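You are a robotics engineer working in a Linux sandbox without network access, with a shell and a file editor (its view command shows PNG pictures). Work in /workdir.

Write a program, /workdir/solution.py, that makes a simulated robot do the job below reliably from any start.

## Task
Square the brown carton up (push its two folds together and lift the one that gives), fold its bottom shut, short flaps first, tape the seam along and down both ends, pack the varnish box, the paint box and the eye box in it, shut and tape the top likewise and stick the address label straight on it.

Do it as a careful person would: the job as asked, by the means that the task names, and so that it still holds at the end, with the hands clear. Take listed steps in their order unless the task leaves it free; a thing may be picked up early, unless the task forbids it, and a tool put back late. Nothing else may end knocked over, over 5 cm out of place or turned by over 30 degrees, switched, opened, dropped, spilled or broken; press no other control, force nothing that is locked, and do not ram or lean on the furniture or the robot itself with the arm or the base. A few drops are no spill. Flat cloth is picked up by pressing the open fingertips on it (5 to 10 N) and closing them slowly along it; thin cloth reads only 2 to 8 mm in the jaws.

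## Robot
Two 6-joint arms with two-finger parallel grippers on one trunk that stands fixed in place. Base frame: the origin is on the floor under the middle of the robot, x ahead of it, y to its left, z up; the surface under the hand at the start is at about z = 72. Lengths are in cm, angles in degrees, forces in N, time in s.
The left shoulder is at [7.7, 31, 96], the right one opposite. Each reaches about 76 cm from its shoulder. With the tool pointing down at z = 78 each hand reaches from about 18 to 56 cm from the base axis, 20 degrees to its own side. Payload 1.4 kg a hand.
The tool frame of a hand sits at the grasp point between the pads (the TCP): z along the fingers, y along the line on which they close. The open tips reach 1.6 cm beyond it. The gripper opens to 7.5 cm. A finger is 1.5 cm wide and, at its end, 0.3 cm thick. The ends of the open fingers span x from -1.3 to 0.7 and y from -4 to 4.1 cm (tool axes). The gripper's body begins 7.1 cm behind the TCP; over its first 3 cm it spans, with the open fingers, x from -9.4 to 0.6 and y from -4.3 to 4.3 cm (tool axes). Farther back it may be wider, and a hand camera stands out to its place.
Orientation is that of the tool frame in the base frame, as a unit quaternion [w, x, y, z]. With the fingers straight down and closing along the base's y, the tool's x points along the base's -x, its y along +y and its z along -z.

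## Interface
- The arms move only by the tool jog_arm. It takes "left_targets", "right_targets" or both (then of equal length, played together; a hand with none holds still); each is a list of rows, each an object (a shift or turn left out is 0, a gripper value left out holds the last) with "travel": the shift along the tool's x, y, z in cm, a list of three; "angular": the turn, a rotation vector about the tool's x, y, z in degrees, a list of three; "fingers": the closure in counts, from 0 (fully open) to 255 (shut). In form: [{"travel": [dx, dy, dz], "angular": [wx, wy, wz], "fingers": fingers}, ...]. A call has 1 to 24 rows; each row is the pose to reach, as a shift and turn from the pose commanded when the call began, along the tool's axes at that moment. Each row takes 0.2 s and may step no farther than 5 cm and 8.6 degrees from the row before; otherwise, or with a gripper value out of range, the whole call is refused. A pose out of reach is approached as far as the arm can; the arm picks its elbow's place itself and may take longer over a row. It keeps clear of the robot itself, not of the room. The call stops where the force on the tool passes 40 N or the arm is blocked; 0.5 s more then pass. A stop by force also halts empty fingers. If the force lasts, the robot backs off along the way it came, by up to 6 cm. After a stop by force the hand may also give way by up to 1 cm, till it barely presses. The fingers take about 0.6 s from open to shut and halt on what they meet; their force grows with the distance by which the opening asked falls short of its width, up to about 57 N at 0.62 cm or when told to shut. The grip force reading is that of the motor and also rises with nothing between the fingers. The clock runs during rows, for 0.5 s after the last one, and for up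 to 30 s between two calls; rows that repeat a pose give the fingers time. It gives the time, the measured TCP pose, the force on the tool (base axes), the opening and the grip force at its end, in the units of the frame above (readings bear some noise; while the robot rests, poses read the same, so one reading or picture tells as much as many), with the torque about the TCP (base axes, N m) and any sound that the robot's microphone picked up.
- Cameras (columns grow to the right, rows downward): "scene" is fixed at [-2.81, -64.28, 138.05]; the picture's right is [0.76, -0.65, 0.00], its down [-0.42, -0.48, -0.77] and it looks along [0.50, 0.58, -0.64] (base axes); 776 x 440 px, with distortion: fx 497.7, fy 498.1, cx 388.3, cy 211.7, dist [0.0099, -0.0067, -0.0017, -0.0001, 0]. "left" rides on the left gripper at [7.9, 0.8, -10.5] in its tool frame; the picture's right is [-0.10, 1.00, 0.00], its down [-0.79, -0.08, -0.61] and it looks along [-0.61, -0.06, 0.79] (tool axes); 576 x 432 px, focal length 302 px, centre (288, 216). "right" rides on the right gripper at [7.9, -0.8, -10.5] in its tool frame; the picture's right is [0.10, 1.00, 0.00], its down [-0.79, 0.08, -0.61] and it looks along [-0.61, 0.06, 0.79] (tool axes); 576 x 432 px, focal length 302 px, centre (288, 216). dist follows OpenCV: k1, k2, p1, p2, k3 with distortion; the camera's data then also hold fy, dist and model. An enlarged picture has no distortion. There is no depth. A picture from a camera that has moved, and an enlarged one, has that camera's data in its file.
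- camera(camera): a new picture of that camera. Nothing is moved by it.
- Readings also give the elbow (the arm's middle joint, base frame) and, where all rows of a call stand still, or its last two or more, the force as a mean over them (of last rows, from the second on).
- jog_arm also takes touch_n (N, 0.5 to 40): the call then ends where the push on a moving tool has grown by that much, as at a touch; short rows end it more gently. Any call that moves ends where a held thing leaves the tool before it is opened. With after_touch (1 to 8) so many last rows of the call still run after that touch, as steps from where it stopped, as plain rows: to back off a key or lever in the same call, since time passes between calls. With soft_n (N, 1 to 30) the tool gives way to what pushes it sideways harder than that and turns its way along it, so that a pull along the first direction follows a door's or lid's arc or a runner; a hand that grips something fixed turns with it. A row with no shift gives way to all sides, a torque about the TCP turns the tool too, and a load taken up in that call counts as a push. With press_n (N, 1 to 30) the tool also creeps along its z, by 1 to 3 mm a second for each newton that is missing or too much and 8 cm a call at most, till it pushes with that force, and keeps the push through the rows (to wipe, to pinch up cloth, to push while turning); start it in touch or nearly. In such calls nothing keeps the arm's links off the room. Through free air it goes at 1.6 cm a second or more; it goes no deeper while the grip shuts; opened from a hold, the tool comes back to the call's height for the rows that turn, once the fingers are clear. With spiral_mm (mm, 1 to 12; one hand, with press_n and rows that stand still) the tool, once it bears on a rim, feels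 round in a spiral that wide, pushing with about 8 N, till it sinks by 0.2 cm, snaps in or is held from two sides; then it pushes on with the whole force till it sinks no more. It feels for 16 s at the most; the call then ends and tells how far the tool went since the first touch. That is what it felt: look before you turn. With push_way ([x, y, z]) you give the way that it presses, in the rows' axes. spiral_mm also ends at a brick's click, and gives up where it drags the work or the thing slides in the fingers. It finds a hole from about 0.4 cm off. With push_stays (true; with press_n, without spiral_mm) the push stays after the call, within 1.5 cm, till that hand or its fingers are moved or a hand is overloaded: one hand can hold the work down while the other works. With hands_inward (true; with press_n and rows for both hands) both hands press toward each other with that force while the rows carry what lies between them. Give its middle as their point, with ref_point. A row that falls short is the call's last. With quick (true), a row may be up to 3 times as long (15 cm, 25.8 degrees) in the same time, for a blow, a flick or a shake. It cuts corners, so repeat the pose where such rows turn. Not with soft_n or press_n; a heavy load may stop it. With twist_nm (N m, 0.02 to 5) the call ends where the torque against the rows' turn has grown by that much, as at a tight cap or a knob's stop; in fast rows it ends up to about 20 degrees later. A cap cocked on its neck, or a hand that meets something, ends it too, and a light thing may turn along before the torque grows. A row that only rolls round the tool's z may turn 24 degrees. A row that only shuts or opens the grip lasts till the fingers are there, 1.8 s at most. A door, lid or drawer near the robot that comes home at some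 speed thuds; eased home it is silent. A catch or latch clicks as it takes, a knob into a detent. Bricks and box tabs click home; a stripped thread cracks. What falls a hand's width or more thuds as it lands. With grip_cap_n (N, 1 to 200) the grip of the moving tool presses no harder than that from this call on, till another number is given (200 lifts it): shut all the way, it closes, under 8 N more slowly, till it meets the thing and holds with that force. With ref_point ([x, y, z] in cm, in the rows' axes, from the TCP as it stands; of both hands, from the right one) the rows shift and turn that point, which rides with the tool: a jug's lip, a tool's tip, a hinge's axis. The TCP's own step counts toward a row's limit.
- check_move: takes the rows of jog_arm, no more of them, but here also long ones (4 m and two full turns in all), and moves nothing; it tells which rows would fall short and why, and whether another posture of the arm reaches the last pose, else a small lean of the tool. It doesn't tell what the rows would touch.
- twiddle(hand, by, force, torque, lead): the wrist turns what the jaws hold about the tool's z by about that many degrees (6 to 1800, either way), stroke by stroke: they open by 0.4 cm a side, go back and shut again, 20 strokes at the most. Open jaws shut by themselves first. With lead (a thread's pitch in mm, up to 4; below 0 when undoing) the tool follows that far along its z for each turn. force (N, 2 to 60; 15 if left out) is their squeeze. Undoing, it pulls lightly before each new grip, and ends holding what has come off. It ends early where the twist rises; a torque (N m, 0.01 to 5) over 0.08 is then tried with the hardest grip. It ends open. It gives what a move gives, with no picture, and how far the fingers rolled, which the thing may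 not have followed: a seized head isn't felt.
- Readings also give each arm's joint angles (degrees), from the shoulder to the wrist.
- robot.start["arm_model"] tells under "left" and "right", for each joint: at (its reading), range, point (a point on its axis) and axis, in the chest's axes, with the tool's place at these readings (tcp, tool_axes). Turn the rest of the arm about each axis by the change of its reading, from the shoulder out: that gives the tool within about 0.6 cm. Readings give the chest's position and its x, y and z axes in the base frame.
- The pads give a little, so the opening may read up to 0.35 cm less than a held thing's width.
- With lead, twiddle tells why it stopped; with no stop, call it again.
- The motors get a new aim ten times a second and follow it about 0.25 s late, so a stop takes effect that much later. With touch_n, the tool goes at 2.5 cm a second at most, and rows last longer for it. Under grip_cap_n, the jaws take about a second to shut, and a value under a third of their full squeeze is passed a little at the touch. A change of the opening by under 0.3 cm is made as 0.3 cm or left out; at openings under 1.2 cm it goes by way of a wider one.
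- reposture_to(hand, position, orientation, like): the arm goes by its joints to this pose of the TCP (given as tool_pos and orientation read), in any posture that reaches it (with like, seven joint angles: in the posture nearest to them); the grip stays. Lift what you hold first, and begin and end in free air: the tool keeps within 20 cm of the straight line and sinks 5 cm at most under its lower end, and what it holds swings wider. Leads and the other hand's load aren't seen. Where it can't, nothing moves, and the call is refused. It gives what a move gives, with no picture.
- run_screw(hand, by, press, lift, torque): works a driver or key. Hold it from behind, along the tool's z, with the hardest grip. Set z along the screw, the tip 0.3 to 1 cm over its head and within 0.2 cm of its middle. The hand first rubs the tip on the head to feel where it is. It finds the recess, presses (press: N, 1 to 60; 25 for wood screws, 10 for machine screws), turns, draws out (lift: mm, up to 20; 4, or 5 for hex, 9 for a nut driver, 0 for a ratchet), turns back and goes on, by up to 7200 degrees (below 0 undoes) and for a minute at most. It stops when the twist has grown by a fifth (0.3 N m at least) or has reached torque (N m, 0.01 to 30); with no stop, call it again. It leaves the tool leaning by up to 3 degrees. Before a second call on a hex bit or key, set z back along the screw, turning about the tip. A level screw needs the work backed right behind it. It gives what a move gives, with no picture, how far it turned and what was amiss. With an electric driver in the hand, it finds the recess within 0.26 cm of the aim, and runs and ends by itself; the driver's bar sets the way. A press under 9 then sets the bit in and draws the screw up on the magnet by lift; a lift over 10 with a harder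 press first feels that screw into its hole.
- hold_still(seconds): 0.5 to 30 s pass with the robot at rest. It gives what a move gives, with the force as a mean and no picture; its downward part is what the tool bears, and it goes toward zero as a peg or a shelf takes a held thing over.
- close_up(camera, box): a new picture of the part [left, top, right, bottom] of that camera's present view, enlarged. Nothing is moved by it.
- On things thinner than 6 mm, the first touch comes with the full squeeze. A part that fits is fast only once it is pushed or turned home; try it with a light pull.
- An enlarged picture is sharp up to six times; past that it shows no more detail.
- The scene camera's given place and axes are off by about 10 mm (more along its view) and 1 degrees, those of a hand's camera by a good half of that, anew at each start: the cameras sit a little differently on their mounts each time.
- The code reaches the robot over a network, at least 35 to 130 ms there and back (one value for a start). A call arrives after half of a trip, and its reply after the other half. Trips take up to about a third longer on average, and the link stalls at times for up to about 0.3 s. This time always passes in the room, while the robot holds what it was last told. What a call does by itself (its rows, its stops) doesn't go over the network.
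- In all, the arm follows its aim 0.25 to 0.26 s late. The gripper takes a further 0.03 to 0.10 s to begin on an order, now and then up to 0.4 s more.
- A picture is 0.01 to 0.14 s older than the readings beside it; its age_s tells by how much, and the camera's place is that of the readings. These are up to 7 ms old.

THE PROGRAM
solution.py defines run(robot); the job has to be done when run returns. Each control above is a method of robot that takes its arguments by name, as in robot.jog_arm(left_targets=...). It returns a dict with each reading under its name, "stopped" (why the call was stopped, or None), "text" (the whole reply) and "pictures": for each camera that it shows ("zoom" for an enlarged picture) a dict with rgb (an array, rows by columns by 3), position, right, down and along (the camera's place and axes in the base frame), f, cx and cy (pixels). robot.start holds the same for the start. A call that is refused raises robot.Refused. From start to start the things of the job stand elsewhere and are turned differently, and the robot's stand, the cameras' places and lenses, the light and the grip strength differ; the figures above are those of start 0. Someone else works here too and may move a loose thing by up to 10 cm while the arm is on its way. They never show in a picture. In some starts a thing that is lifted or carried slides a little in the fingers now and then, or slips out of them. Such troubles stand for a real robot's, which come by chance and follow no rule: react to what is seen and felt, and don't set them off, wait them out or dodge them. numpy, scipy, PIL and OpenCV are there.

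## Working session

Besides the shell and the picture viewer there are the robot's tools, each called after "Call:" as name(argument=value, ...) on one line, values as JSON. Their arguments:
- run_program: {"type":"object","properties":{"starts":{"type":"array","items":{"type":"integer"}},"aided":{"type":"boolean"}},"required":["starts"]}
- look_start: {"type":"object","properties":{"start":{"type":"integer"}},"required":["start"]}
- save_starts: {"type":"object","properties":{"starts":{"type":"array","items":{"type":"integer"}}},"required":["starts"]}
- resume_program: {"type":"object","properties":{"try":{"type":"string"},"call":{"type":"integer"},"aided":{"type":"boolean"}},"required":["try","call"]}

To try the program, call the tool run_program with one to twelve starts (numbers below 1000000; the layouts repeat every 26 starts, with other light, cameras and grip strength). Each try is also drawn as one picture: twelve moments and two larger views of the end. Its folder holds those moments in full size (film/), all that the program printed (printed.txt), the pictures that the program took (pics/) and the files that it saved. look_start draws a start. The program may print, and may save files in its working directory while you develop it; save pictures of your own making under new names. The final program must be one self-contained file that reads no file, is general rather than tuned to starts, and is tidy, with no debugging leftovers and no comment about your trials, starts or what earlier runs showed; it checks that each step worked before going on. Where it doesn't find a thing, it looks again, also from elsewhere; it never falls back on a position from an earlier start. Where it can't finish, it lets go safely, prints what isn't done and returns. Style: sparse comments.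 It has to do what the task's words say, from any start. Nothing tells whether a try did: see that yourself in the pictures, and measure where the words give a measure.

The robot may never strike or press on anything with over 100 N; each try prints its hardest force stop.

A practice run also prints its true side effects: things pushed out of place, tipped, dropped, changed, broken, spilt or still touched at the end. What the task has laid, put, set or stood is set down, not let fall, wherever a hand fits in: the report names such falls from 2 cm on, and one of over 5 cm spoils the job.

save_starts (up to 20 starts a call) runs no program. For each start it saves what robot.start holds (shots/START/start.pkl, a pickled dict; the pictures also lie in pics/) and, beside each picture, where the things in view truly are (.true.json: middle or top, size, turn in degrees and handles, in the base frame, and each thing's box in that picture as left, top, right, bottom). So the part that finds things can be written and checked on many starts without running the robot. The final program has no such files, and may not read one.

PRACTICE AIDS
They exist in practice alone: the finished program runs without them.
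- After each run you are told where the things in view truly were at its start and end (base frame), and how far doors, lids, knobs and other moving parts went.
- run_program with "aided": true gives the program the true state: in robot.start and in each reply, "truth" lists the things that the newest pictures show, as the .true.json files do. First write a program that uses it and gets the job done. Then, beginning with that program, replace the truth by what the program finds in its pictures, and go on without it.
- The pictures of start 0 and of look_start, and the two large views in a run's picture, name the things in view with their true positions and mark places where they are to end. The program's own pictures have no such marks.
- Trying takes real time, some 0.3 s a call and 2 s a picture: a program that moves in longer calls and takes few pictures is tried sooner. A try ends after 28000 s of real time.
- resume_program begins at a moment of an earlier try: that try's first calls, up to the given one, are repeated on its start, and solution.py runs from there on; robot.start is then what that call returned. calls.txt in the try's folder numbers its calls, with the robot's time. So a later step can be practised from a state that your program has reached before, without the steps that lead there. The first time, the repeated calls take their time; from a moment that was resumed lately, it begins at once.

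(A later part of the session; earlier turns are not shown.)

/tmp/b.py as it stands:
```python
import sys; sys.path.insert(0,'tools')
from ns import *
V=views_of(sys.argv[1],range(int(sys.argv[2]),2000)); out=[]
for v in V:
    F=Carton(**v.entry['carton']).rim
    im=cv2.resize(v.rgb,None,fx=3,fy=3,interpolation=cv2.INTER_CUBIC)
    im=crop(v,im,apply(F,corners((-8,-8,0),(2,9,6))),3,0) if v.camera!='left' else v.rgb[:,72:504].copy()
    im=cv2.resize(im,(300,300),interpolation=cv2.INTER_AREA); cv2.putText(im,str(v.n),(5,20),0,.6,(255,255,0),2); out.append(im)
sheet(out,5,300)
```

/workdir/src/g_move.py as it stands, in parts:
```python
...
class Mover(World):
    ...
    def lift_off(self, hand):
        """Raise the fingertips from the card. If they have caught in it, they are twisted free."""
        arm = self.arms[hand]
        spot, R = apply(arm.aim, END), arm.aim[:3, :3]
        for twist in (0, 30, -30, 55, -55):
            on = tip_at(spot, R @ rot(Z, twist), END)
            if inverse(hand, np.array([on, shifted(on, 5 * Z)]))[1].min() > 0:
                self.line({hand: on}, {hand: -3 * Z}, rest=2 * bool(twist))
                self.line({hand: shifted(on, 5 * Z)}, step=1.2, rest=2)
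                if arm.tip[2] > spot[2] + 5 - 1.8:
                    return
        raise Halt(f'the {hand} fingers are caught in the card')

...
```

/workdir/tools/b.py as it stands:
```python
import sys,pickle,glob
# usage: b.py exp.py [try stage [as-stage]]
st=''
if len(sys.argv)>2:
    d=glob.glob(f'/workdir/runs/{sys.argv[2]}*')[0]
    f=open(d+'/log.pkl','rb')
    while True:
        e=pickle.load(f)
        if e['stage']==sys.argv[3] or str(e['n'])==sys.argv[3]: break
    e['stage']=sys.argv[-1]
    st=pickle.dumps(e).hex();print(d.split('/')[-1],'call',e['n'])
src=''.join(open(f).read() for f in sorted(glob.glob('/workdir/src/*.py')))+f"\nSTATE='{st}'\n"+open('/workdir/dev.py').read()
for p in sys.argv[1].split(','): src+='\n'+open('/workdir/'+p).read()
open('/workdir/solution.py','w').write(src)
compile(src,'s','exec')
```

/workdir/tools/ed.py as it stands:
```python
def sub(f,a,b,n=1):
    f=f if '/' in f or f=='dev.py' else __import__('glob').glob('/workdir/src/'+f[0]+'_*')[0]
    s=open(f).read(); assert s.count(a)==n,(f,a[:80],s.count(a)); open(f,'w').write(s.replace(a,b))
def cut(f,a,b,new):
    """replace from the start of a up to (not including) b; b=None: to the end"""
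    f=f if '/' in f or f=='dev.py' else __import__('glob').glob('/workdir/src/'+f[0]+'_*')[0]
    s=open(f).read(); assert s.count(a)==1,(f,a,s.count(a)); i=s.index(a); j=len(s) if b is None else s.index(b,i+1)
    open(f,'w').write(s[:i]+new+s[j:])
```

Call:
resume_program(try="079_start81", call=690, aided=true)

```text
start 81: the program ran to its end; ended at 1269 s after 8 calls; force stops 0; side effects: order gun is still touched; picture: runs/087_start81/film.png
truly, at the start (base frame, cm): brown carton middle [43.1, -11.7, 72.2], turned -78.0 degrees; varnish box middle [52.0, 23.8, 74.1], turned -13.0 degrees; brown carton inside top [38.8, -12.6, 79.8], turned -78.0 degrees; paint box middle [53.9, 9.9, 73.6], turned -84.0 degrees; eye box middle [62.4, 6.1, 73.4], turned -154.0 degrees; address label middle [64.3, 18.5, 79.5], turned -91.0 degrees; brown carton left bottom flap middle [34.2, -10.5, 72.8], turned to 0.0 degrees (shut 90.0, open 0.0); brown carton front bottom flap middle [34.4, -13.5, 72.2], turned to 0.0 degrees (shut 90.0, open 0.0); brown carton left wall middle [42.5, -8.8, 72.8], turned to 2.0 degrees (shut 90.0, open 0.0); brown carton back bottom flap middle [37.5, -28.2, 73.1], turned to 0.0 degrees (shut 90.0, open 0.0); brown carton back wall middle [46.2, -26.4, 73.1], turned to 178.0 degrees (shut 90.0, open 0.0); brown carton left top flap middle [50.8, -7.0, 72.8], turned to 0.0 degrees (shut 90.0, open 0.0); gift tray middle [30.3, 65.0, 73.7], turned -90.0 degrees; brown carton front top flap middle [51.8, -9.9, 72.2], turned to 0.0 degrees (shut 90.0, open 0.0); brown carton back top flap middle [54.9, -24.5, 73.1], turned to 0.0 degrees (shut 90.0, open 0.0); folded yellow t-shirt middle [51.5, 64.5, 75.0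], turned -89.0 degrees
truly, at the end (base frame, cm): brown carton middle [52.8, -13.6, 77.2], turned -51.0 degrees; varnish box middle [50.9, -16.1, 74.9], turned 125.0 degrees; address label middle [64.3, 18.5, 79.5], turned -91.0 degrees; red tape gun middle [34.1, -4.8, 100.1], turned -44.0 degrees; brown carton left top flap middle [42.5, -13.1, 81.9], turned to 90.0 degrees (shut 90.0, open 0.0); brown carton left wall middle [40.1, -10.1, 77.2], turned to 89.7 degrees (shut 90.0, open 0.0); brown carton back top flap middle [43.8, -20.9, 82.3], turned to 90.3 degrees (shut 90.0, open 0.0); brown carton front top flap middle [49.8, -16.0, 82.3], turned to 90.3 degrees (shut 90.0, open 0.0); brown carton left bottom flap middle [42.5, -13.1, 72.5], turned to 89.7 degrees (shut 90.0, open 0.0); gift tray middle [30.3, 65.0, 73.7], turned -90.0 degrees
truly, parts that move: brown carton left bottom flap turns from 90 (shut) to 0 (open) degrees: 0 at the start, 0 to 89.7 on the way, 89.7 at the end; brown carton front bottom flap turns from 90 (shut) to 0 (open) degrees: 0 at the start, 0 to 0 on the way, 0 at the end; brown carton left wall turns from 90 (shut) to 0 (open) degrees: 2 at the start, 2 to 89.7 on the way, 89.7 at the end; brown carton back bottom flap turns from 90 (shut) to 0 (open) degrees: 0 at the start, 0 to 0 on the way, 0 at the end; brown carton back wall turns from 90 (shut) to 0 (open) degrees: 178 at the start, 178 to 178 on the way, 178 at the end; brown carton left top flap turns from 90 (shut) to 0 (open) degrees: 0 at the start, 0 to 90 on the way, 90 at the end; brown carton front top flap turns from 90 (shut) to 0 (open) degrees: 0 at the start, 0 to 90.3 on the way, 90.3 at the end; brown carton back top flap turns from 90 (shut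) to 0 (open) degrees: 0 at the start, 0 to 90.3 on the way, 90.3 at the end
```

```bash
cd /workdir && cat runs/087_start81/out.txt
```

```text
== x call 651 t 1188.3
off (np.float64(0.863461795225439), np.float64(2.766437084508873)) [-0.31 -0.84 -0.44]
    691 down (46.5 -18.9 z77.2) yaw 42.0 skew -0.3 up 1.00 Bl=90 Tb=90 Tf=90 Tl=90
[5.46 4.67 0.34] [5.6 4.  0.3] [ 0.62 -0.52 -4.64]
[5.81 4.73 2.86] [5.6 4.  5.3] [0.15 1.25 1.67]
[5.71 4.47 0.81] [5.6 4.  0.3] [ 0.54 -1.19 -5.47]
[5.8  4.32 4.27] [5.6 4.  5.3] [-0.58  1.94  0.22]
    696 lifted (46.7 -18.3 z77.2) yaw 39.5 skew -0.3 up 1.00 Bl=90 Tb=90 Tf=90 Tl=90
    698 parked (46.7 -18.3 z77.2) yaw 39.5 skew -0.3 up 1.00 Bl=90 Tb=90 Tf=90 Tl=90
== end call 698 t 1268.8
```

```bash
cd /workdir && PYTHONPATH=tools python3 - <<'E'
from ed import *
sub('g',"spot[2] + 5 - 1.8:","spot[2] + 3.2:")
E
python3 tools/b.py exp/full.py && cat tools/dry.py | head -70; (timeout 500 python3 tools/dry.py 1,9,14 > /tmp/dry1.txt 2>&1 &  timeout 500 python3 tools/dry.py 3,5,17 > /tmp/dry2.txt 2>&1; wait); grep -h "TROUBLE\|CRASH\|HALT\|== end\|Error" /tmp/dry1.txt /tmp/dry2.txt
```

```text
"""dry.py layouts [v]: kinematic dry run of solution.py (hands go exactly to their aims) to catch Halts."""
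import os;os.environ['OMP_NUM_THREADS']=os.environ['OPENBLAS_NUM_THREADS']='1'
import sys,pickle,json,glob,traceback,time,types
from multiprocessing import Pool
src=open('/workdir/solution.py').read()
def one(s):
    start=pickle.load(open(f'/workdir/shots/{s}/start.pkl','rb'));start.pop('truth',None)
    os.makedirs(f'/tmp/dry{s}',exist_ok=True);os.chdir(f'/tmp/dry{s}')
    for f in glob.glob('*'): os.remove(f)
    mod=types.ModuleType('sol');sys.modules['sol']=mod;M=vars(mod);M['DRY']=True;exec(compile(src,'/workdir/solution.py','exec'),M)
    n=[0,0,0];np=M['np']
    def call(self,name,**a):
        n[0]+=1;M['G']['n']+=1;n[1]+=len(a.get('left_targets') or a.get('right_targets') or [])
        for h,arm in self.arms.items():
            arm.angles=arm.q
            for r in a.get(h+'_targets',[]):
                if 'fingers' in r: arm.gap=max(7.5*(1-r['fingers']/255),arm.held.width if arm.held else M['G'].get('width',0))
        M['G']['width']=0
        return dict(stopped=None,text='')
    M['Rig'].call=call
    def picture(self,*a,**k):
        n[2]+=1;return types.SimpleNamespace(grey=0)
    M['World'].picture=picture
    old=M['Mover'].still_there
    og=M['Rig'].grip
    def still(self,hand,thing): n[2]+=2;M['G'].update({'thing':thing} if hasattr(thing,'width') else {});return True
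    def grip(self,hand,gap,*a,**k):
        if gap==0 and 'thing' in M['G']: M['G']['width']=M['G'].pop('thing').width
        return og(self,hand,gap,*a,**k)
    M['Mover'].still_there=still;M['Rig'].grip=grip
    def survey(g):
        F,g.edge,g.side=pickle.load(open('/workdir/cache/layouts.pkl','rb'))[s]
        for k,T in F.items(): g.things[k].at=T@M['pose']((0,-7.5*(k=='flat carton'),0))
        for a in g.arms.values(): a.angles=M['REST'];a.restart()
    M['World'].survey=survey
    for k,f in M.get('DRY_PATCHES',{}).items(): setattr(M['Job'],k,f)
    t=time.time()
    M['run'](types.SimpleNamespace(start=start,Refused=Exception))
    out=open('out.txt').read().splitlines()
    if len(sys.argv)<3: out=[l for l in out if l.startswith(('  score','  lack','HALT','TROUBLE','CRASH')) and 'ZeroDiv' not in l or 'slide' in l]
    return f'--- {s} calls {n[0]} rows {n[1]} pics {n[2]} cpu {time.time()-t:.0f}\n'+'\n'.join(l[:220] for l in out)
L=range(26) if sys.argv[1]=='all' else [int(x)%26 for x in sys.argv[1].split(',')]
with Pool(2,maxtasksperchild=1) as p:
    for r in p.imap(one,L): print(r.strip(),flush=True)
```

```bash
cd /workdir && cat /tmp/dry1.txt /tmp/dry2.txt
```

```text
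--- 1 calls 566 rows 4336 pics 143 cpu 44
  score 21 ['left', 'right'] ['folding_place', 'station'] 8 8 [1.8 1.8 5.4 5.4 5.4 5.4 0.4 0.3] [1.8 1.8 5.4 5.4 5.4 5.4 3.5 3.5] z [ 0.65 -0.69 -0.31] x [-0.41  0.02 -0.91]
14 > slide flat carton [ 35.5 -26.2] {'right': array([[  0., -11.,   1.],
  score 18 ['right'] ['tape', 'station'] 25 [5.4 5.4 5.4 5.4 5.4 5.4 1.6 2.6 5.4 4.8] z [ 0.7   0.57 -0.42] x [-0.39 -0.19 -0.9 ]
  score 33 ['right'] ['f', 'pick'] 21 [5.4 3.9 5.4 5.4 4.3 1.  0.5 0.2] z [-0.04 -0.08 -1.  ] x [-0.5  -0.86  0.09]
  score 51 ['right'] ['f', 'pick'] 8 [ 5.4  5.4  5.4  5.4  3.6  1.4  0.1 -0.1] z [ 0.  0. -1.] x [1. 0. 0.]
  score 34 ['right'] ['f', 'pick'] 10 [4.3 3.8 4.2 5.4 3.6 1.3 0.2 0.2] z [ 0.  0. -1.] x [-1.  0.  0.]
  score 324 ['right'] ['tape', 'station'] 25 [5.4 5.4 5.4 5.4 5.4 5.4 5.4 0.  5.4 5.4] z [ 0.72  0.55 -0.42] x [-0.39 -0.18 -0.9 ]
  score 68 ['right'] ['f', 'carry'] 7 [ 0.6  2.6  5.4  5.4  5.4  4.8 -1.7  4.8] z [ 0.26  0.8  -0.54] x [-0.42 -0.41 -0.81]
--- 9 calls 564 rows 4495 pics 134 cpu 43
2 > slide flat carton [ 34.8 -25.7] {'right': array([[  0., -11.,   1.],
  score 17 ['right'] ['f', 'carry'] 5 [4.4 5.4 5.4 5.4 5.4 5.4 5.2 5.4] z [ 0.3   0.86 -0.42] x [-0.27 -0.35 -0.9 ]
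  score 24 ['right'] ['f', 'pick'] 10 [5.4 4.2 5.4 5.4 4.3 1.  0.5 0.5] z [-0.   -0.09 -1.  ] x [-0.   -1.    0.09]
281 > slide paint box [36.8 14.2] {'left': array([[ 0. ,  0. ,  3.2],
  score 39 ['right'] ['f', 'pick'] 9 [4.4 3.1 4.1 5.4 3.6 1.4 0.1 0.1] z [ 0.  0. -1.] x [-0.5   0.87  0.  ]
  score 20 ['right'] ['f', 'pick'] 8 [5.4 5.4 5.4 5.4 2.2 1.1 0.9 0.6] z [ 0.17  0.   -0.98] x [0.98 0.   0.17]
  score 22 ['right'] ['f', 'carry'] 2 [0.6 1.3 3.6 5.4 5.4 5.4 2.1 5.4] z [ 0.23  0.77 -0.59] x [-0.38 -0.49 -0.79]
--- 14 calls 565 rows 4189 pics 141 cpu 23
  score 43 ['left', 'right'] ['square_up', 'opening_place'] 6 17 [-0.9 -0.3  3.6  1.8  1.8] [4.5 0.4 5.4 5.4 1.8 1.8] z [ 0.08 -0.43 -0.9 ] x [-0.99 -0.09 -0.05]
  score 43 ['left', 'right'] ['square_up', 'opening_place'] 6 17 [-0.9 -0.3  3.6  1.8  1.8] [4.5 0.4 5.4 5.4 1.8 1.8] z [ 0.08 -0.43 -0.9 ] x [-0.99 -0.09 -0.05]
24 > slide flat carton [ 44.2 -10.6] {'right': array([[  0., -11.,   1.],
  score 37 ['left', 'right'] ['square_up', 'opening_place'] 6 17 [-0.9 -0.3  3.6  1.8  1.8] [4.5 0.4 5.4 5.4 1.8 1.8] z [ 0.08 -0.43 -0.9 ] x [-0.99 -0.09 -0.05]
  score 16 ['right'] ['f', 'carry'] 9 [5.4 5.4 5.4 5.4 5.4 5.4 5.4 5.4] z [ 0.21  0.74 -0.64] x [-0.41 -0.53 -0.74]
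  score 25 ['right'] ['f', 'pick'] 8 [5.4 5.4 5.4 5.4 4.3 1.  0.5 0.4] z [ 0.09  0.   -1.  ] x [1.   0.   0.09]
  score 39 ['right'] ['f', 'pick'] 7 [5.4 5.4 5.4 5.4 3.6 1.4 0.1 0.1] z [ 0.  0. -1.] x [-0.87  0.5   0.  ]
  score 21 ['right'] ['f', 'pick'] 10 [3.9 4.3 4.6 5.4 2.2 1.1 0.9 0.6] z [-0.09  0.15 -0.98] x [-0.49  0.85  0.17]
  score 16 ['right'] ['f', 'carry'] 8 [2.6 3.6 3.6 5.4 5.4 5.4 2.6 5.4] z [ 0.21  0.67 -0.71] x [-0.5  -0.55 -0.67]
--- 3 calls 578 rows 4523 pics 139 cpu 42
14 > slide flat carton [ 44.4 -17. ] {'right': array([[  0., -11.,   1.],
  score 16 ['right'] ['f', 'carry'] 7 [5.4 5.4 5.4 5.4 5.4 5.4 4.2 5.4] z [ 0.3   0.86 -0.42] x [-0.27 -0.35 -0.9 ]
  score 25 ['right'] ['f', 'pick'] 10 [2.9 2.5 3.2 5.4 4.3 1.  0.5 0.4] z [-0.04  0.08 -1.  ] x [-0.5   0.86  0.09]
  score 39 ['right'] ['f', 'pick'] 13 [5.3 4.2 4.6 5.4 3.6 1.4 0.1 0.1] z [ 0.  0. -1.] x [ 0.87 -0.5   0.  ]
327 > slide eye box [54.   8.5] {'left': array([[ 0. ,  0. ,  2.8],
  score 21 ['right'] ['f', 'pick'] 10 [5.4 5.2 5.4 5.4 2.2 1.1 0.9 0.6] z [ 0.15 -0.09 -0.98] x [ 0.85 -0.49  0.17]
  score 56 ['right'] ['f', 'carry'] 2 [ 1.3  4.8  5.4  5.4  5.4  4.6 -0.9  4.6] z [ 0.26  0.8  -0.53] x [-0.34 -0.44 -0.83]
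--- 5 calls 553 rows 4239 pics 139 cpu 41
26 > slide flat carton [ 37.2 -33.5] {'right': array([[  0., -11.,   1.],
  score 16 ['right'] ['f', 'carry'] 9 [5.4 5.4 5.4 5.4 5.4 5.4 5.4 5.4] z [ 0.28  0.83 -0.48] x [-0.31 -0.39 -0.87]
  score 23 ['right'] ['f', 'pick'] 12 [4.7 4.3 5.  5.4 4.3 1.  0.5 0.5] z [-0.04  0.08 -1.  ] x [-0.5   0.86  0.09]
  score 39 ['right'] ['f', 'pick'] 8 [5.4 3.6 5.4 5.4 3.6 1.4 0.1 0.1] z [ 0.  0. -1.] x [-0.5   0.87  0.  ]
  score 18 ['right'] ['f', 'pick'] 20 [5.4 5.4 5.4 5.4 2.2 1.1 0.9 0.7] z [ 0.15 -0.09 -0.98] x [ 0.85 -0.49  0.17]
  score 18 ['right'] ['f', 'carry'] 3 [4.2 5.2 5.2 5.2 5.2 3.  4.2 4. ] z [ 0.27  0.82 -0.51] x [-0.33 -0.42 -0.85]
--- 17 calls 545 rows 4241 pics 133 cpu 21
25 > slide flat carton [ 39.3 -30.2] {'right': array([[  0., -11.,   1.],
  score 16 ['right'] ['f', 'carry'] 8 [5.4 5.4 5.4 5.4 5.4 5.4 5.4 5.4] z [ 0.29  0.85 -0.45] x [-0.29 -0.37 -0.88]
  score 23 ['right'] ['f', 'pick'] 20 [4.3 3.  4.1 5.4 4.3 1.  0.5 0.5] z [-0.09  0.   -1.  ] x [-1.    0.    0.09]
  score 39 ['right'] ['f', 'pick'] 24 [4.3 2.7 4.2 5.4 3.6 1.4 0.1 0.1] z [ 0.  0. -1.] x [-1.  0.  0.]
  score 22 ['right'] ['f', 'pick'] 3 [5.4 5.2 5.4 5.4 2.2 1.1 0.9 0.6] z [-0.14  0.1  -0.98] x [-0.82  0.55  0.17]
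  score 16 ['right'] ['f', 'carry'] 12 [5.4 5.4 5.4 5.4 5.4 5.4 4.3 5.4] z [ 0.29  0.76 -0.59] x [-0.41 -0.46 -0.79]
```

Call:
run_program(starts=[104,108,109,110,112,113,114,118,119,123,125,126], aided=true)

```text
start 104: the program ran to its end; ended at 1972 s after 1036 calls; force stops 0; side effects: none; picture: runs/088_start104/film.png
truly, at the start (base frame, cm): brown carton middle [45.1, -16.1, 72.2], turned -122.0 degrees; varnish box middle [35.7, 7.6, 74.1], turned 95.0 degrees; brown carton inside top [41.3, -13.8, 79.8], turned -122.0 degrees; paint box middle [46.1, 8.4, 73.6], turned 126.0 degrees; eye box middle [44.6, 21.1, 73.4], turned 63.0 degrees; address label middle [59.6, 5.0, 79.5], turned -77.0 degrees; brown carton front bottom flap middle [37.5, -11.4, 72.2], turned to 0.0 degrees (shut 90.0, open 0.0); brown carton left bottom flap middle [39.4, -9.1, 72.8], turned to 0.0 degrees (shut 90.0, open 0.0); brown carton left wall middle [46.6, -13.5, 72.8], turned to 2.0 degrees (shut 90.0, open 0.0); brown carton back bottom flap middle [29.6, -24.2, 73.1], turned to 0.0 degrees (shut 90.0, open 0.0); brown carton back wall middle [37.2, -28.9, 73.1], turned to 178.0 degrees (shut 90.0, open 0.0); brown carton right bottom flap middle [28.4, -27.0, 72.4], turned to -0.0 degrees (shut 90.0, open 0.0); brown carton right wall middle [35.6, -31.4, 72.4], turned to 2.0 degrees (shut 90.0, open 0.0); brown carton left top flap middle [53.9, -18.0, 72.8], turned to 0.0 degrees (shut 90.0, open 0.0); brown carton front top flap middle [52.6, -20.7, 72.2], turned to 0.0 degrees (shut 90.0, open 0.0); gift tray middle [25.3, 55.0, 73.7], turned -90.0 degrees
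truly, at the end (base frame, cm): brown carton middle [46.7, -20.4, 77.2], turned -79.0 degrees; address label middle [35.8, -22.9, 82.5], turned -169.0 degrees; brown carton right top flap middle [40.4, -28.7, 81.9], turned to 89.9 degrees (shut 90.0, open 0.0); brown carton back top flap middle [35.4, -22.8, 82.3], turned to 90.2 degrees (shut 90.0, open 0.0); brown carton back wall middle [31.6, -23.5, 77.2], turned to 90.7 degrees (shut 90.0, open 0.0); brown carton right wall middle [41.2, -32.4, 77.2], turned to 89.3 degrees (shut 90.0, open 0.0); gift tray middle [25.3, 55.0, 73.7], turned -90.0 degrees; brown carton front top flap middle [42.9, -21.1, 82.3], turned to 90.2 degrees (shut 90.0, open 0.0); folded yellow t-shirt middle [46.5, 54.5, 75.0], turned -89.0 degrees; folded blue t-shirt middle [45.7, 54.9, 73.0], turned -91.0 degrees; red tape gun middle [47.8, -59.4, 74.9], turned -10.0 degrees
truly, parts that move: brown carton front bottom flap turns from 90 (shut) to 0 (open) degrees: 0 at the start, -1.8 to 90.3 on the way, 90 at the end; brown carton left bottom flap turns from 90 (shut) to 0 (open) degrees: 0 at the start, 0 to 122.8 on the way, 89.7 at the end; brown carton left wall turns from 90 (shut) to 0 (open) degrees: 2 at the start, 2 to 135 on the way, 89.3 at the end; brown carton back bottom flap turns from 90 (shut) to 0 (open) degrees: 0 at the start, -0.5 to 90.3 on the way, 90 at the end; brown carton back wall turns from 90 (shut) to 0 (open) degrees: 178 at the start, 45 to 178 on the way, 90.7 at the end; brown carton right bottom flap turns from 90 (shut) to 0 (open) degrees: -0 at the start, -0 to 109.6 on the way, 89.7 at the end; brown carton right wall turns from 90 (shut) to 0 (open) degrees: 2 at the start, 2 to 135 on the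 way, 89.3 at the end; brown carton left top flap turns from 90 (shut) to 0 (open) degrees: 0 at the start, -0.9 to 111.2 on the way, 89.9 at the end

start 108: the program ran to its end; ended at 1517 s after 825 calls; force stops 0; side effects: none; picture: runs/088_start108/film.png
truly, at the start (base frame, cm): brown carton middle [38.8, -14.5, 72.2], turned -90.0 degrees; varnish box middle [31.3, 28.8, 74.1], turned 90.0 degrees; brown carton inside top [34.3, -14.5, 79.8], turned -90.0 degrees; paint box middle [27.0, 3.2, 73.6], turned -145.0 degrees; eye box middle [27.3, 19.8, 73.4], turned -170.0 degrees; address label middle [50.3, 12.0, 79.5], turned -90.0 degrees; brown carton front bottom flap middle [29.9, -14.5, 72.2], turned to 0.0 degrees (shut 90.0, open 0.0); brown carton left bottom flap middle [30.3, -11.5, 72.8], turned to 0.0 degrees (shut 90.0, open 0.0); brown carton left wall middle [38.8, -11.5, 72.8], turned to 2.0 degrees (shut 90.0, open 0.0); brown carton back bottom flap middle [29.9, -29.5, 73.1], turned to 0.0 degrees (shut 90.0, open 0.0); brown carton back wall middle [38.8, -29.5, 73.1], turned to 178.0 degrees (shut 90.0, open 0.0); brown carton left top flap middle [47.3, -11.5, 72.8], turned to 0.0 degrees (shut 90.0, open 0.0); brown carton front top flap middle [47.7, -14.5, 72.2], turned to 0.0 degrees (shut 90.0, open 0.0); brown carton right bottom flap middle [30.3, -32.5, 72.4], turned to -0.0 degrees (shut 90.0, open 0.0); brown carton right wall middle [38.8, -32.5, 72.4], turned to 2.0 degrees (shut 90.0, open 0.0); label feeder middle [52.9, 12.0, 75.7], turned -90.0 degrees
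truly, at the end (base frame, cm): brown carton middle [46.0, -12.8, 77.2], turned -96.0 degrees; address label middle [35.4, -11.5, 82.5], turned 173.0 degrees; brown carton right top flap middle [37.6, -18.8, 81.9], turned to 89.9 degrees (shut 90.0, open 0.0); brown carton right wall middle [37.2, -22.6, 77.2], turned to 89.8 degrees (shut 90.0, open 0.0); red tape gun middle [41.0, -52.9, 74.9], turned 5.0 degrees; folded yellow t-shirt middle [41.5, 59.5, 75.0], turned -89.0 degrees; folded blue t-shirt middle [40.7, 59.9, 73.0], turned -91.0 degrees; brown carton back top flap middle [34.6, -11.5, 82.3], turned to 90.2 degrees (shut 90.0, open 0.0); brown carton front top flap middle [42.2, -12.4, 82.3], turned to 90.2 degrees (shut 90.0, open 0.0)
truly, parts that move: brown carton front bottom flap turns from 90 (shut) to 0 (open) degrees: 0 at the start, -1.1 to 90.3 on the way, 90 at the end; brown carton left bottom flap turns from 90 (shut) to 0 (open) degrees: 0 at the start, 0 to 108.3 on the way, 89.7 at the end; brown carton left wall turns from 90 (shut) to 0 (open) degrees: 2 at the start, 2 to 135 on the way, 89.8 at the end; brown carton back bottom flap turns from 90 (shut) to 0 (open) degrees: 0 at the start, -1.3 to 90.3 on the way, 90 at the end; brown carton back wall turns from 90 (shut) to 0 (open) degrees: 178 at the start, 45 to 178 on the way, 90.2 at the end; brown carton left top flap turns from 90 (shut) to 0 (open) degrees: 0 at the start, -1.3 to 107.2 on the way, 89.9 at the end; brown carton front top flap turns from 90 (shut) to 0 (open) degrees: 0 at the start, -1.9 to 90.3 on the way, 90.2 at the end; brown carton right bottom flap turns from 90 (shut) to 0 (open) degrees: -0 at the start, -0 to 114.1 on the way, 89.7 at the end

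start 109: the program ran to its end; ended at 1516 s after 823 calls; force stops 0; side effects: none; picture: runs/088_start109/film.png
truly, at the start (base frame, cm): varnish box middle [30.2, 0.6, 74.1], turned 90.0 degrees; brown carton inside top [39.6, -29.8, 79.8], turned -92.0 degrees; paint box middle [43.2, -6.7, 73.6], turned -99.0 degrees; eye box middle [48.9, 13.3, 73.4], turned 163.0 degrees; address label middle [55.3, 2.0, 79.5], turned -90.0 degrees; gift tray middle [25.3, 50.0, 73.7], turned -90.0 degrees; brown carton front bottom flap middle [35.2, -29.7, 72.2], turned to 0.0 degrees (shut 90.0, open 0.0); brown carton left bottom flap middle [35.7, -26.7, 72.8], turned to 0.0 degrees (shut 90.0, open 0.0); brown carton back bottom flap middle [34.7, -44.7, 73.1], turned to 0.0 degrees (shut 90.0, open 0.0); folded yellow t-shirt middle [46.5, 49.5, 75.0], turned -89.0 degrees; brown carton left wall middle [44.2, -26.9, 72.8], turned to 2.0 degrees (shut 90.0, open 0.0); brown carton right bottom flap middle [35.0, -47.7, 72.4], turned to -0.0 degrees (shut 90.0, open 0.0); folded blue t-shirt middle [45.7, 49.9, 73.0], turned -91.0 degrees; brown carton back wall middle [43.6, -44.9, 73.1], turned to 178.0 degrees (shut 90.0, open 0.0); brown carton right wall middle [43.5, -48.0, 72.4], turned to 2.0 degrees (shut 90.0, open 0.0); brown carton left top flap middle [52.6, -27.2, 72.8], turned to 0.0 degrees (shut 90.0, open 0.0)
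truly, at the end (base frame, cm): brown carton middle [46.9, -20.0, 77.2], turned -99.0 degrees; address label middle [36.4, -18.2, 82.5], turned 171.0 degrees; brown carton right top flap middle [38.3, -25.5, 81.9], turned to 89.9 degrees (shut 90.0, open 0.0); gift tray middle [25.3, 50.0, 73.7], turned -90.0 degrees; brown carton right wall middle [37.6, -29.3, 77.2], turned to 90.2 degrees (shut 90.0, open 0.0); brown carton back top flap middle [35.5, -18.1, 82.3], turned to 90.2 degrees (shut 90.0, open 0.0); brown carton front top flap middle [43.1, -19.4, 82.3], turned to 90.2 degrees (shut 90.0, open 0.0); brown carton back wall middle [31.7, -17.5, 77.2], turned to 89.8 degrees (shut 90.0, open 0.0); folded yellow t-shirt middle [46.5, 49.5, 75.0], turned -89.0 degrees; folded blue t-shirt middle [45.7, 49.9, 73.0], turned -91.0 degrees; red tape gun middle [45.5, -64.4, 74.9], turned 10.0 degrees
truly, parts that move: brown carton front bottom flap turns from 90 (shut) to 0 (open) degrees: 0 at the start, -3.3 to 90.3 on the way, 90 at the end; brown carton left bottom flap turns from 90 (shut) to 0 (open) degrees: 0 at the start, 0 to 110.3 on the way, 89.7 at the end; brown carton back bottom flap turns from 90 (shut) to 0 (open) degrees: 0 at the start, -1.7 to 90.3 on the way, 90 at the end; brown carton left wall turns from 90 (shut) to 0 (open) degrees: 2 at the start, 2 to 135 on the way, 90.2 at the end; brown carton right bottom flap turns from 90 (shut) to 0 (open) degrees: -0 at the start, -0 to 105.1 on the way, 89.7 at the end; brown carton back wall turns from 90 (shut) to 0 (open) degrees: 178 at the start, 45 to 178 on the way, 89.8 at the end; brown carton right wall turns from 90 (shut) to 0 (open) degrees: 2 at the start, 2 to 135 on the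 way, 90.2 at the end; brown carton left top flap turns from 90 (shut) to 0 (open) degrees: 0 at the start, -1 to 107.6 on the way, 89.9 at the end

start 110: the program ran to its end; ended at 1636 s after 905 calls; force stops 3, the hardest at 111 N; side effects: none; picture: runs/088_start110/film.png
truly, at the start (base frame, cm): varnish box middle [45.6, 13.1, 74.1], turned 144.0 degrees; brown carton inside top [40.5, -24.5, 79.8], turned -89.0 degrees; paint box middle [33.2, 14.5, 73.6], turned -100.0 degrees; eye box middle [40.5, -3.1, 73.4], turned -171.0 degrees; address label middle [59.0, 10.3, 79.5], turned -91.0 degrees; gift tray middle [30.3, 55.0, 73.7], turned -90.0 degrees; brown carton left bottom flap middle [36.4, -21.5, 72.8], turned to 0.0 degrees (shut 90.0, open 0.0); brown carton front bottom flap middle [36.0, -24.6, 72.2], turned to 0.0 degrees (shut 90.0, open 0.0); brown carton left wall middle [44.9, -21.4, 72.8], turned to 2.0 degrees (shut 90.0, open 0.0); folded yellow t-shirt middle [51.5, 54.5, 75.0], turned -89.0 degrees; folded blue t-shirt middle [50.7, 54.9, 73.0], turned -91.0 degrees; brown carton back bottom flap middle [36.3, -39.6, 73.1], turned to 0.0 degrees (shut 90.0, open 0.0); brown carton left top flap middle [53.4, -21.2, 72.8], turned to 0.0 degrees (shut 90.0, open 0.0); brown carton right bottom flap middle [36.8, -42.6, 72.4], turned to -0.0 degrees (shut 90.0, open 0.0); brown carton front top flap middle [53.8, -24.2, 72.2], turned to 0.0 degrees (shut 90.0, open 0.0); brown carton back wall middle [45.2, -39.4, 73.1], turned to 178.0 degrees (shut 90.0, open 0.0)
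truly, at the end (base frame, cm): brown carton middle [47.2, -14.5, 77.2], turned -96.0 degrees; address label middle [36.4, -13.7, 82.5], turned 173.0 degrees; brown carton right top flap middle [38.9, -20.5, 81.9], turned to 89.9 degrees (shut 90.0, open 0.0); gift tray middle [30.3, 55.0, 73.7], turned -90.0 degrees; brown carton right wall middle [38.5, -24.3, 77.2], turned to 89.8 degrees (shut 90.0, open 0.0); brown carton back top flap middle [35.7, -13.3, 82.3], turned to 90.2 degrees (shut 90.0, open 0.0); brown carton back wall middle [31.9, -12.9, 77.2], turned to 90.2 degrees (shut 90.0, open 0.0); brown carton front top flap middle [43.4, -14.1, 82.3], turned to 90.2 degrees (shut 90.0, open 0.0); folded yellow t-shirt middle [51.5, 54.5, 75.0], turned -89.0 degrees; folded blue t-shirt middle [50.7, 54.9, 73.0], turned -91.0 degrees
truly, parts that move: brown carton left bottom flap turns from 90 (shut) to 0 (open) degrees: 0 at the start, 0 to 107.8 on the way, 89.7 at the end; brown carton front bottom flap turns from 90 (shut) to 0 (open) degrees: 0 at the start, -1.1 to 90.3 on the way, 90 at the end; brown carton left wall turns from 90 (shut) to 0 (open) degrees: 2 at the start, 2 to 135 on the way, 89.8 at the end; brown carton back bottom flap turns from 90 (shut) to 0 (open) degrees: 0 at the start, -0.8 to 90.3 on the way, 90 at the end; brown carton left top flap turns from 90 (shut) to 0 (open) degrees: 0 at the start, -0.2 to 104.4 on the way, 89.9 at the end; brown carton right bottom flap turns from 90 (shut) to 0 (open) degrees: -0 at the start, -0 to 108.1 on the way, 89.7 at the end; brown carton front top flap turns from 90 (shut) to 0 (open) degrees: 0 at the start, -1.9 to 90.3 on the way, 90.2 at the end; brown carton back wall turns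 from 90 (shut) to 0 (open) degrees: 178 at the start, 45 to 178 on the way, 90.2 at the end

start 112: the program ran to its end; ended at 1680 s after 905 calls; force stops 1, the hardest at 70 N; side effects: none; picture: runs/088_start112/film.png
truly, at the start (base frame, cm): brown carton middle [43.8, -19.5, 72.2], turned -90.0 degrees; varnish box middle [32.3, 3.0, 74.1], turned -90.0 degrees; brown carton inside top [39.3, -19.5, 79.8], turned -90.0 degrees; paint box middle [47.5, 6.6, 73.6], turned 90.0 degrees; eye box middle [30.8, 15.9, 73.4], turned 61.0 degrees; address label middle [55.3, 7.0, 79.5], turned -90.0 degrees; brown carton front bottom flap middle [34.9, -19.5, 72.2], turned to 0.0 degrees (shut 90.0, open 0.0); brown carton left bottom flap middle [35.3, -16.5, 72.8], turned to 0.0 degrees (shut 90.0, open 0.0); brown carton back bottom flap middle [34.9, -34.5, 73.1], turned to 0.0 degrees (shut 90.0, open 0.0); brown carton left wall middle [43.8, -16.5, 72.8], turned to 2.0 degrees (shut 90.0, open 0.0); brown carton right bottom flap middle [35.3, -37.5, 72.4], turned to -0.0 degrees (shut 90.0, open 0.0); brown carton back wall middle [43.8, -34.5, 73.1], turned to 178.0 degrees (shut 90.0, open 0.0); brown carton right wall middle [43.8, -37.5, 72.4], turned to 2.0 degrees (shut 90.0, open 0.0); brown carton left top flap middle [52.3, -16.5, 72.8], turned to 0.0 degrees (shut 90.0, open 0.0); brown carton front top flap middle [52.7, -19.5, 72.2], turned to 0.0 degrees (shut 90.0, open 0.0); brown carton back top flap middle [52.7, -34.5, 73.1], turned to 0.0 degrees (shut 90.0, open 0.0)
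truly, at the end (base frame, cm): brown carton middle [46.7, -16.1, 77.2], turned -99.0 degrees; address label middle [35.7, -15.1, 82.5], turned 172.0 degrees; brown carton right top flap middle [38.1, -21.8, 81.9], turned to 89.9 degrees (shut 90.0, open 0.0); gift tray middle [25.3, 55.0, 73.7], turned -90.0 degrees; brown carton right wall middle [37.5, -25.6, 77.2], turned to 89.5 degrees (shut 90.0, open 0.0); brown carton back top flap middle [35.3, -14.5, 82.3], turned to 90.2 degrees (shut 90.0, open 0.0); brown carton front top flap middle [43.0, -15.6, 82.3], turned to 90.2 degrees (shut 90.0, open 0.0); brown carton back wall middle [31.5, -14.0, 77.2], turned to 90.5 degrees (shut 90.0, open 0.0); folded yellow t-shirt middle [46.5, 54.5, 75.0], turned -89.0 degrees; folded blue t-shirt middle [45.7, 54.9, 73.0], turned -91.0 degrees; red tape gun middle [45.4, -59.0, 74.9], turned 16.0 degrees
truly, parts that move: brown carton front bottom flap turns from 90 (shut) to 0 (open) degrees: 0 at the start, -3 to 90.3 on the way, 90 at the end; brown carton left bottom flap turns from 90 (shut) to 0 (open) degrees: 0 at the start, 0 to 110.2 on the way, 89.7 at the end; brown carton back bottom flap turns from 90 (shut) to 0 (open) degrees: 0 at the start, -2.9 to 90.3 on the way, 90 at the end; brown carton left wall turns from 90 (shut) to 0 (open) degrees: 2 at the start, 2 to 135 on the way, 89.5 at the end; brown carton right bottom flap turns from 90 (shut) to 0 (open) degrees: -0 at the start, -0 to 105.6 on the way, 89.7 at the end; brown carton back wall turns from 90 (shut) to 0 (open) degrees: 178 at the start, 45 to 178 on the way, 90.5 at the end; brown carton right wall turns from 90 (shut) to 0 (open) degrees: 2 at the start, 2 to 135 on the way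, 89.5 at the end; brown carton left top flap turns from 90 (shut) to 0 (open) degrees: 0 at the start, -0.7 to 108.1 on the way, 89.9 at the end

start 113: the program ran to its end; ended at 1509 s after 801 calls; force stops 0; side effects: none; picture: runs/088_start113/film.png
truly, at the start (base frame, cm): varnish box middle [36.5, 29.6, 74.1], turned -94.0 degrees; brown carton inside top [45.1, -6.5, 79.8], turned -122.0 degrees; paint box middle [41.8, 12.4, 73.6], turned -89.0 degrees; eye box middle [48.6, 26.8, 73.4], turned 93.0 degrees; address label middle [51.1, 12.8, 79.5], turned -108.0 degrees; brown carton back bottom flap middle [33.4, -16.8, 73.1], turned to 0.0 degrees (shut 90.0, open 0.0); brown carton right bottom flap middle [32.1, -19.6, 72.4], turned to -0.0 degrees (shut 90.0, open 0.0); brown carton front bottom flap middle [41.4, -4.1, 72.2], turned to 0.0 degrees (shut 90.0, open 0.0); brown carton left bottom flap middle [43.3, -1.8, 72.8], turned to 0.0 degrees (shut 90.0, open 0.0); gift tray middle [25.3, 65.0, 73.7], turned -90.0 degrees; brown carton back wall middle [40.9, -21.5, 73.1], turned to 178.0 degrees (shut 90.0, open 0.0); brown carton right wall middle [39.3, -24.1, 72.4], turned to 2.0 degrees (shut 90.0, open 0.0); brown carton left wall middle [50.5, -6.3, 72.8], turned to 2.0 degrees (shut 90.0, open 0.0); folded yellow t-shirt middle [46.5, 64.5, 75.0], turned -89.0 degrees; folded blue t-shirt middle [45.7, 64.9, 73.0], turned -91.0 degrees; brown carton back top flap middle [48.5, -26.3, 73.1], turned to 0.0 degrees (shut 90.0, open 0.0)
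truly, at the end (base frame, cm): brown carton middle [47.9, -18.6, 77.2], turned -97.0 degrees; address label middle [37.4, -17.5, 82.5], turned 174.0 degrees; brown carton right top flap middle [39.5, -24.6, 81.9], turned to 89.9 degrees (shut 90.0, open 0.0); brown carton right wall middle [39.0, -28.4, 77.2], turned to 89.8 degrees (shut 90.0, open 0.0); brown carton back top flap middle [36.4, -17.3, 82.3], turned to 90.2 degrees (shut 90.0, open 0.0); brown carton back wall middle [32.6, -16.9, 77.2], turned to 90.2 degrees (shut 90.0, open 0.0); brown carton front top flap middle [44.1, -18.2, 82.3], turned to 90.2 degrees (shut 90.0, open 0.0); red tape gun middle [44.4, -51.4, 74.9], turned 5.0 degrees; folded yellow t-shirt middle [46.5, 64.5, 75.0], turned -89.0 degrees
truly, parts that move: brown carton back bottom flap turns from 90 (shut) to 0 (open) degrees: 0 at the start, -1.8 to 90.3 on the way, 90 at the end; brown carton right bottom flap turns from 90 (shut) to 0 (open) degrees: -0 at the start, -0 to 106.4 on the way, 89.7 at the end; brown carton front bottom flap turns from 90 (shut) to 0 (open) degrees: 0 at the start, -3.1 to 90.3 on the way, 90 at the end; brown carton left bottom flap turns from 90 (shut) to 0 (open) degrees: 0 at the start, 0 to 105.4 on the way, 89.7 at the end; brown carton back wall turns from 90 (shut) to 0 (open) degrees: 178 at the start, 45 to 178 on the way, 90.2 at the end; brown carton right wall turns from 90 (shut) to 0 (open) degrees: 2 at the start, 2 to 135 on the way, 89.8 at the end; brown carton left wall turns from 90 (shut) to 0 (open) degrees: 2 at the start, 2 to 135 on the way, 89.8 at the end; brown carton back top flap turns from 90 (shut) to 0 (open) degrees: 0 at the start, -0.9 to 90.3 on the way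, 90.2 at the end

start 114: the program ran to its end; ended at 1403 s after 754 calls; force stops 1, the hardest at 40 N; side effects: none; picture: runs/088_start114/film.png
truly, at the start (base frame, cm): brown carton middle [39.7, -13.9, 72.2], turned -92.0 degrees; varnish box middle [31.1, 16.1, 74.1], turned -85.0 degrees; brown carton inside top [35.2, -13.7, 79.8], turned -92.0 degrees; paint box middle [51.0, 11.6, 73.6], turned 73.0 degrees; eye box middle [42.2, 13.2, 73.4], turned -93.0 degrees; address label middle [48.9, 28.0, 79.5], turned -102.0 degrees; brown carton left bottom flap middle [31.3, -10.5, 72.8], turned to 0.0 degrees (shut 90.0, open 0.0); brown carton front bottom flap middle [30.8, -13.5, 72.2], turned to 0.0 degrees (shut 90.0, open 0.0); brown carton left wall middle [39.8, -10.8, 72.8], turned to 2.0 degrees (shut 90.0, open 0.0); brown carton back bottom flap middle [30.2, -28.5, 73.1], turned to 0.0 degrees (shut 90.0, open 0.0); brown carton back wall middle [39.1, -28.8, 73.1], turned to 178.0 degrees (shut 90.0, open 0.0); brown carton right bottom flap middle [30.4, -31.5, 72.4], turned to -0.0 degrees (shut 90.0, open 0.0); brown carton left top flap middle [48.3, -11.2, 72.8], turned to 0.0 degrees (shut 90.0, open 0.0); brown carton right wall middle [38.9, -31.9, 72.4], turned to 2.0 degrees (shut 90.0, open 0.0); label feeder middle [51.5, 27.5, 75.7], turned -102.0 degrees; brown carton front top flap middle [48.6, -14.2, 72.2], turned to 0.0 degrees (shut 90.0, open 0.0)
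truly, at the end (base frame, cm): brown carton middle [46.8, -12.8, 77.2], turned -94.0 degrees; address label middle [36.1, -12.2, 82.5], turned 176.0 degrees; brown carton right top flap middle [38.7, -19.2, 81.9], turned to 89.9 degrees (shut 90.0, open 0.0); label feeder middle [41.2, 29.0, 75.7], turned -100.0 degrees; brown carton right wall middle [38.4, -23.0, 77.2], turned to 89.8 degrees (shut 90.0, open 0.0); gift tray middle [25.3, 65.0, 73.7], turned -90.0 degrees; brown carton back top flap middle [35.3, -12.1, 82.3], turned to 90.2 degrees (shut 90.0, open 0.0); red tape gun middle [48.2, -49.6, 74.9], turned 4.0 degrees; brown carton back wall middle [31.5, -11.9, 77.2], turned to 90.2 degrees (shut 90.0, open 0.0); brown carton front top flap middle [43.0, -12.6, 82.3], turned to 90.2 degrees (shut 90.0, open 0.0); folded yellow t-shirt middle [46.5, 64.5, 75.0], turned -89.0 degrees
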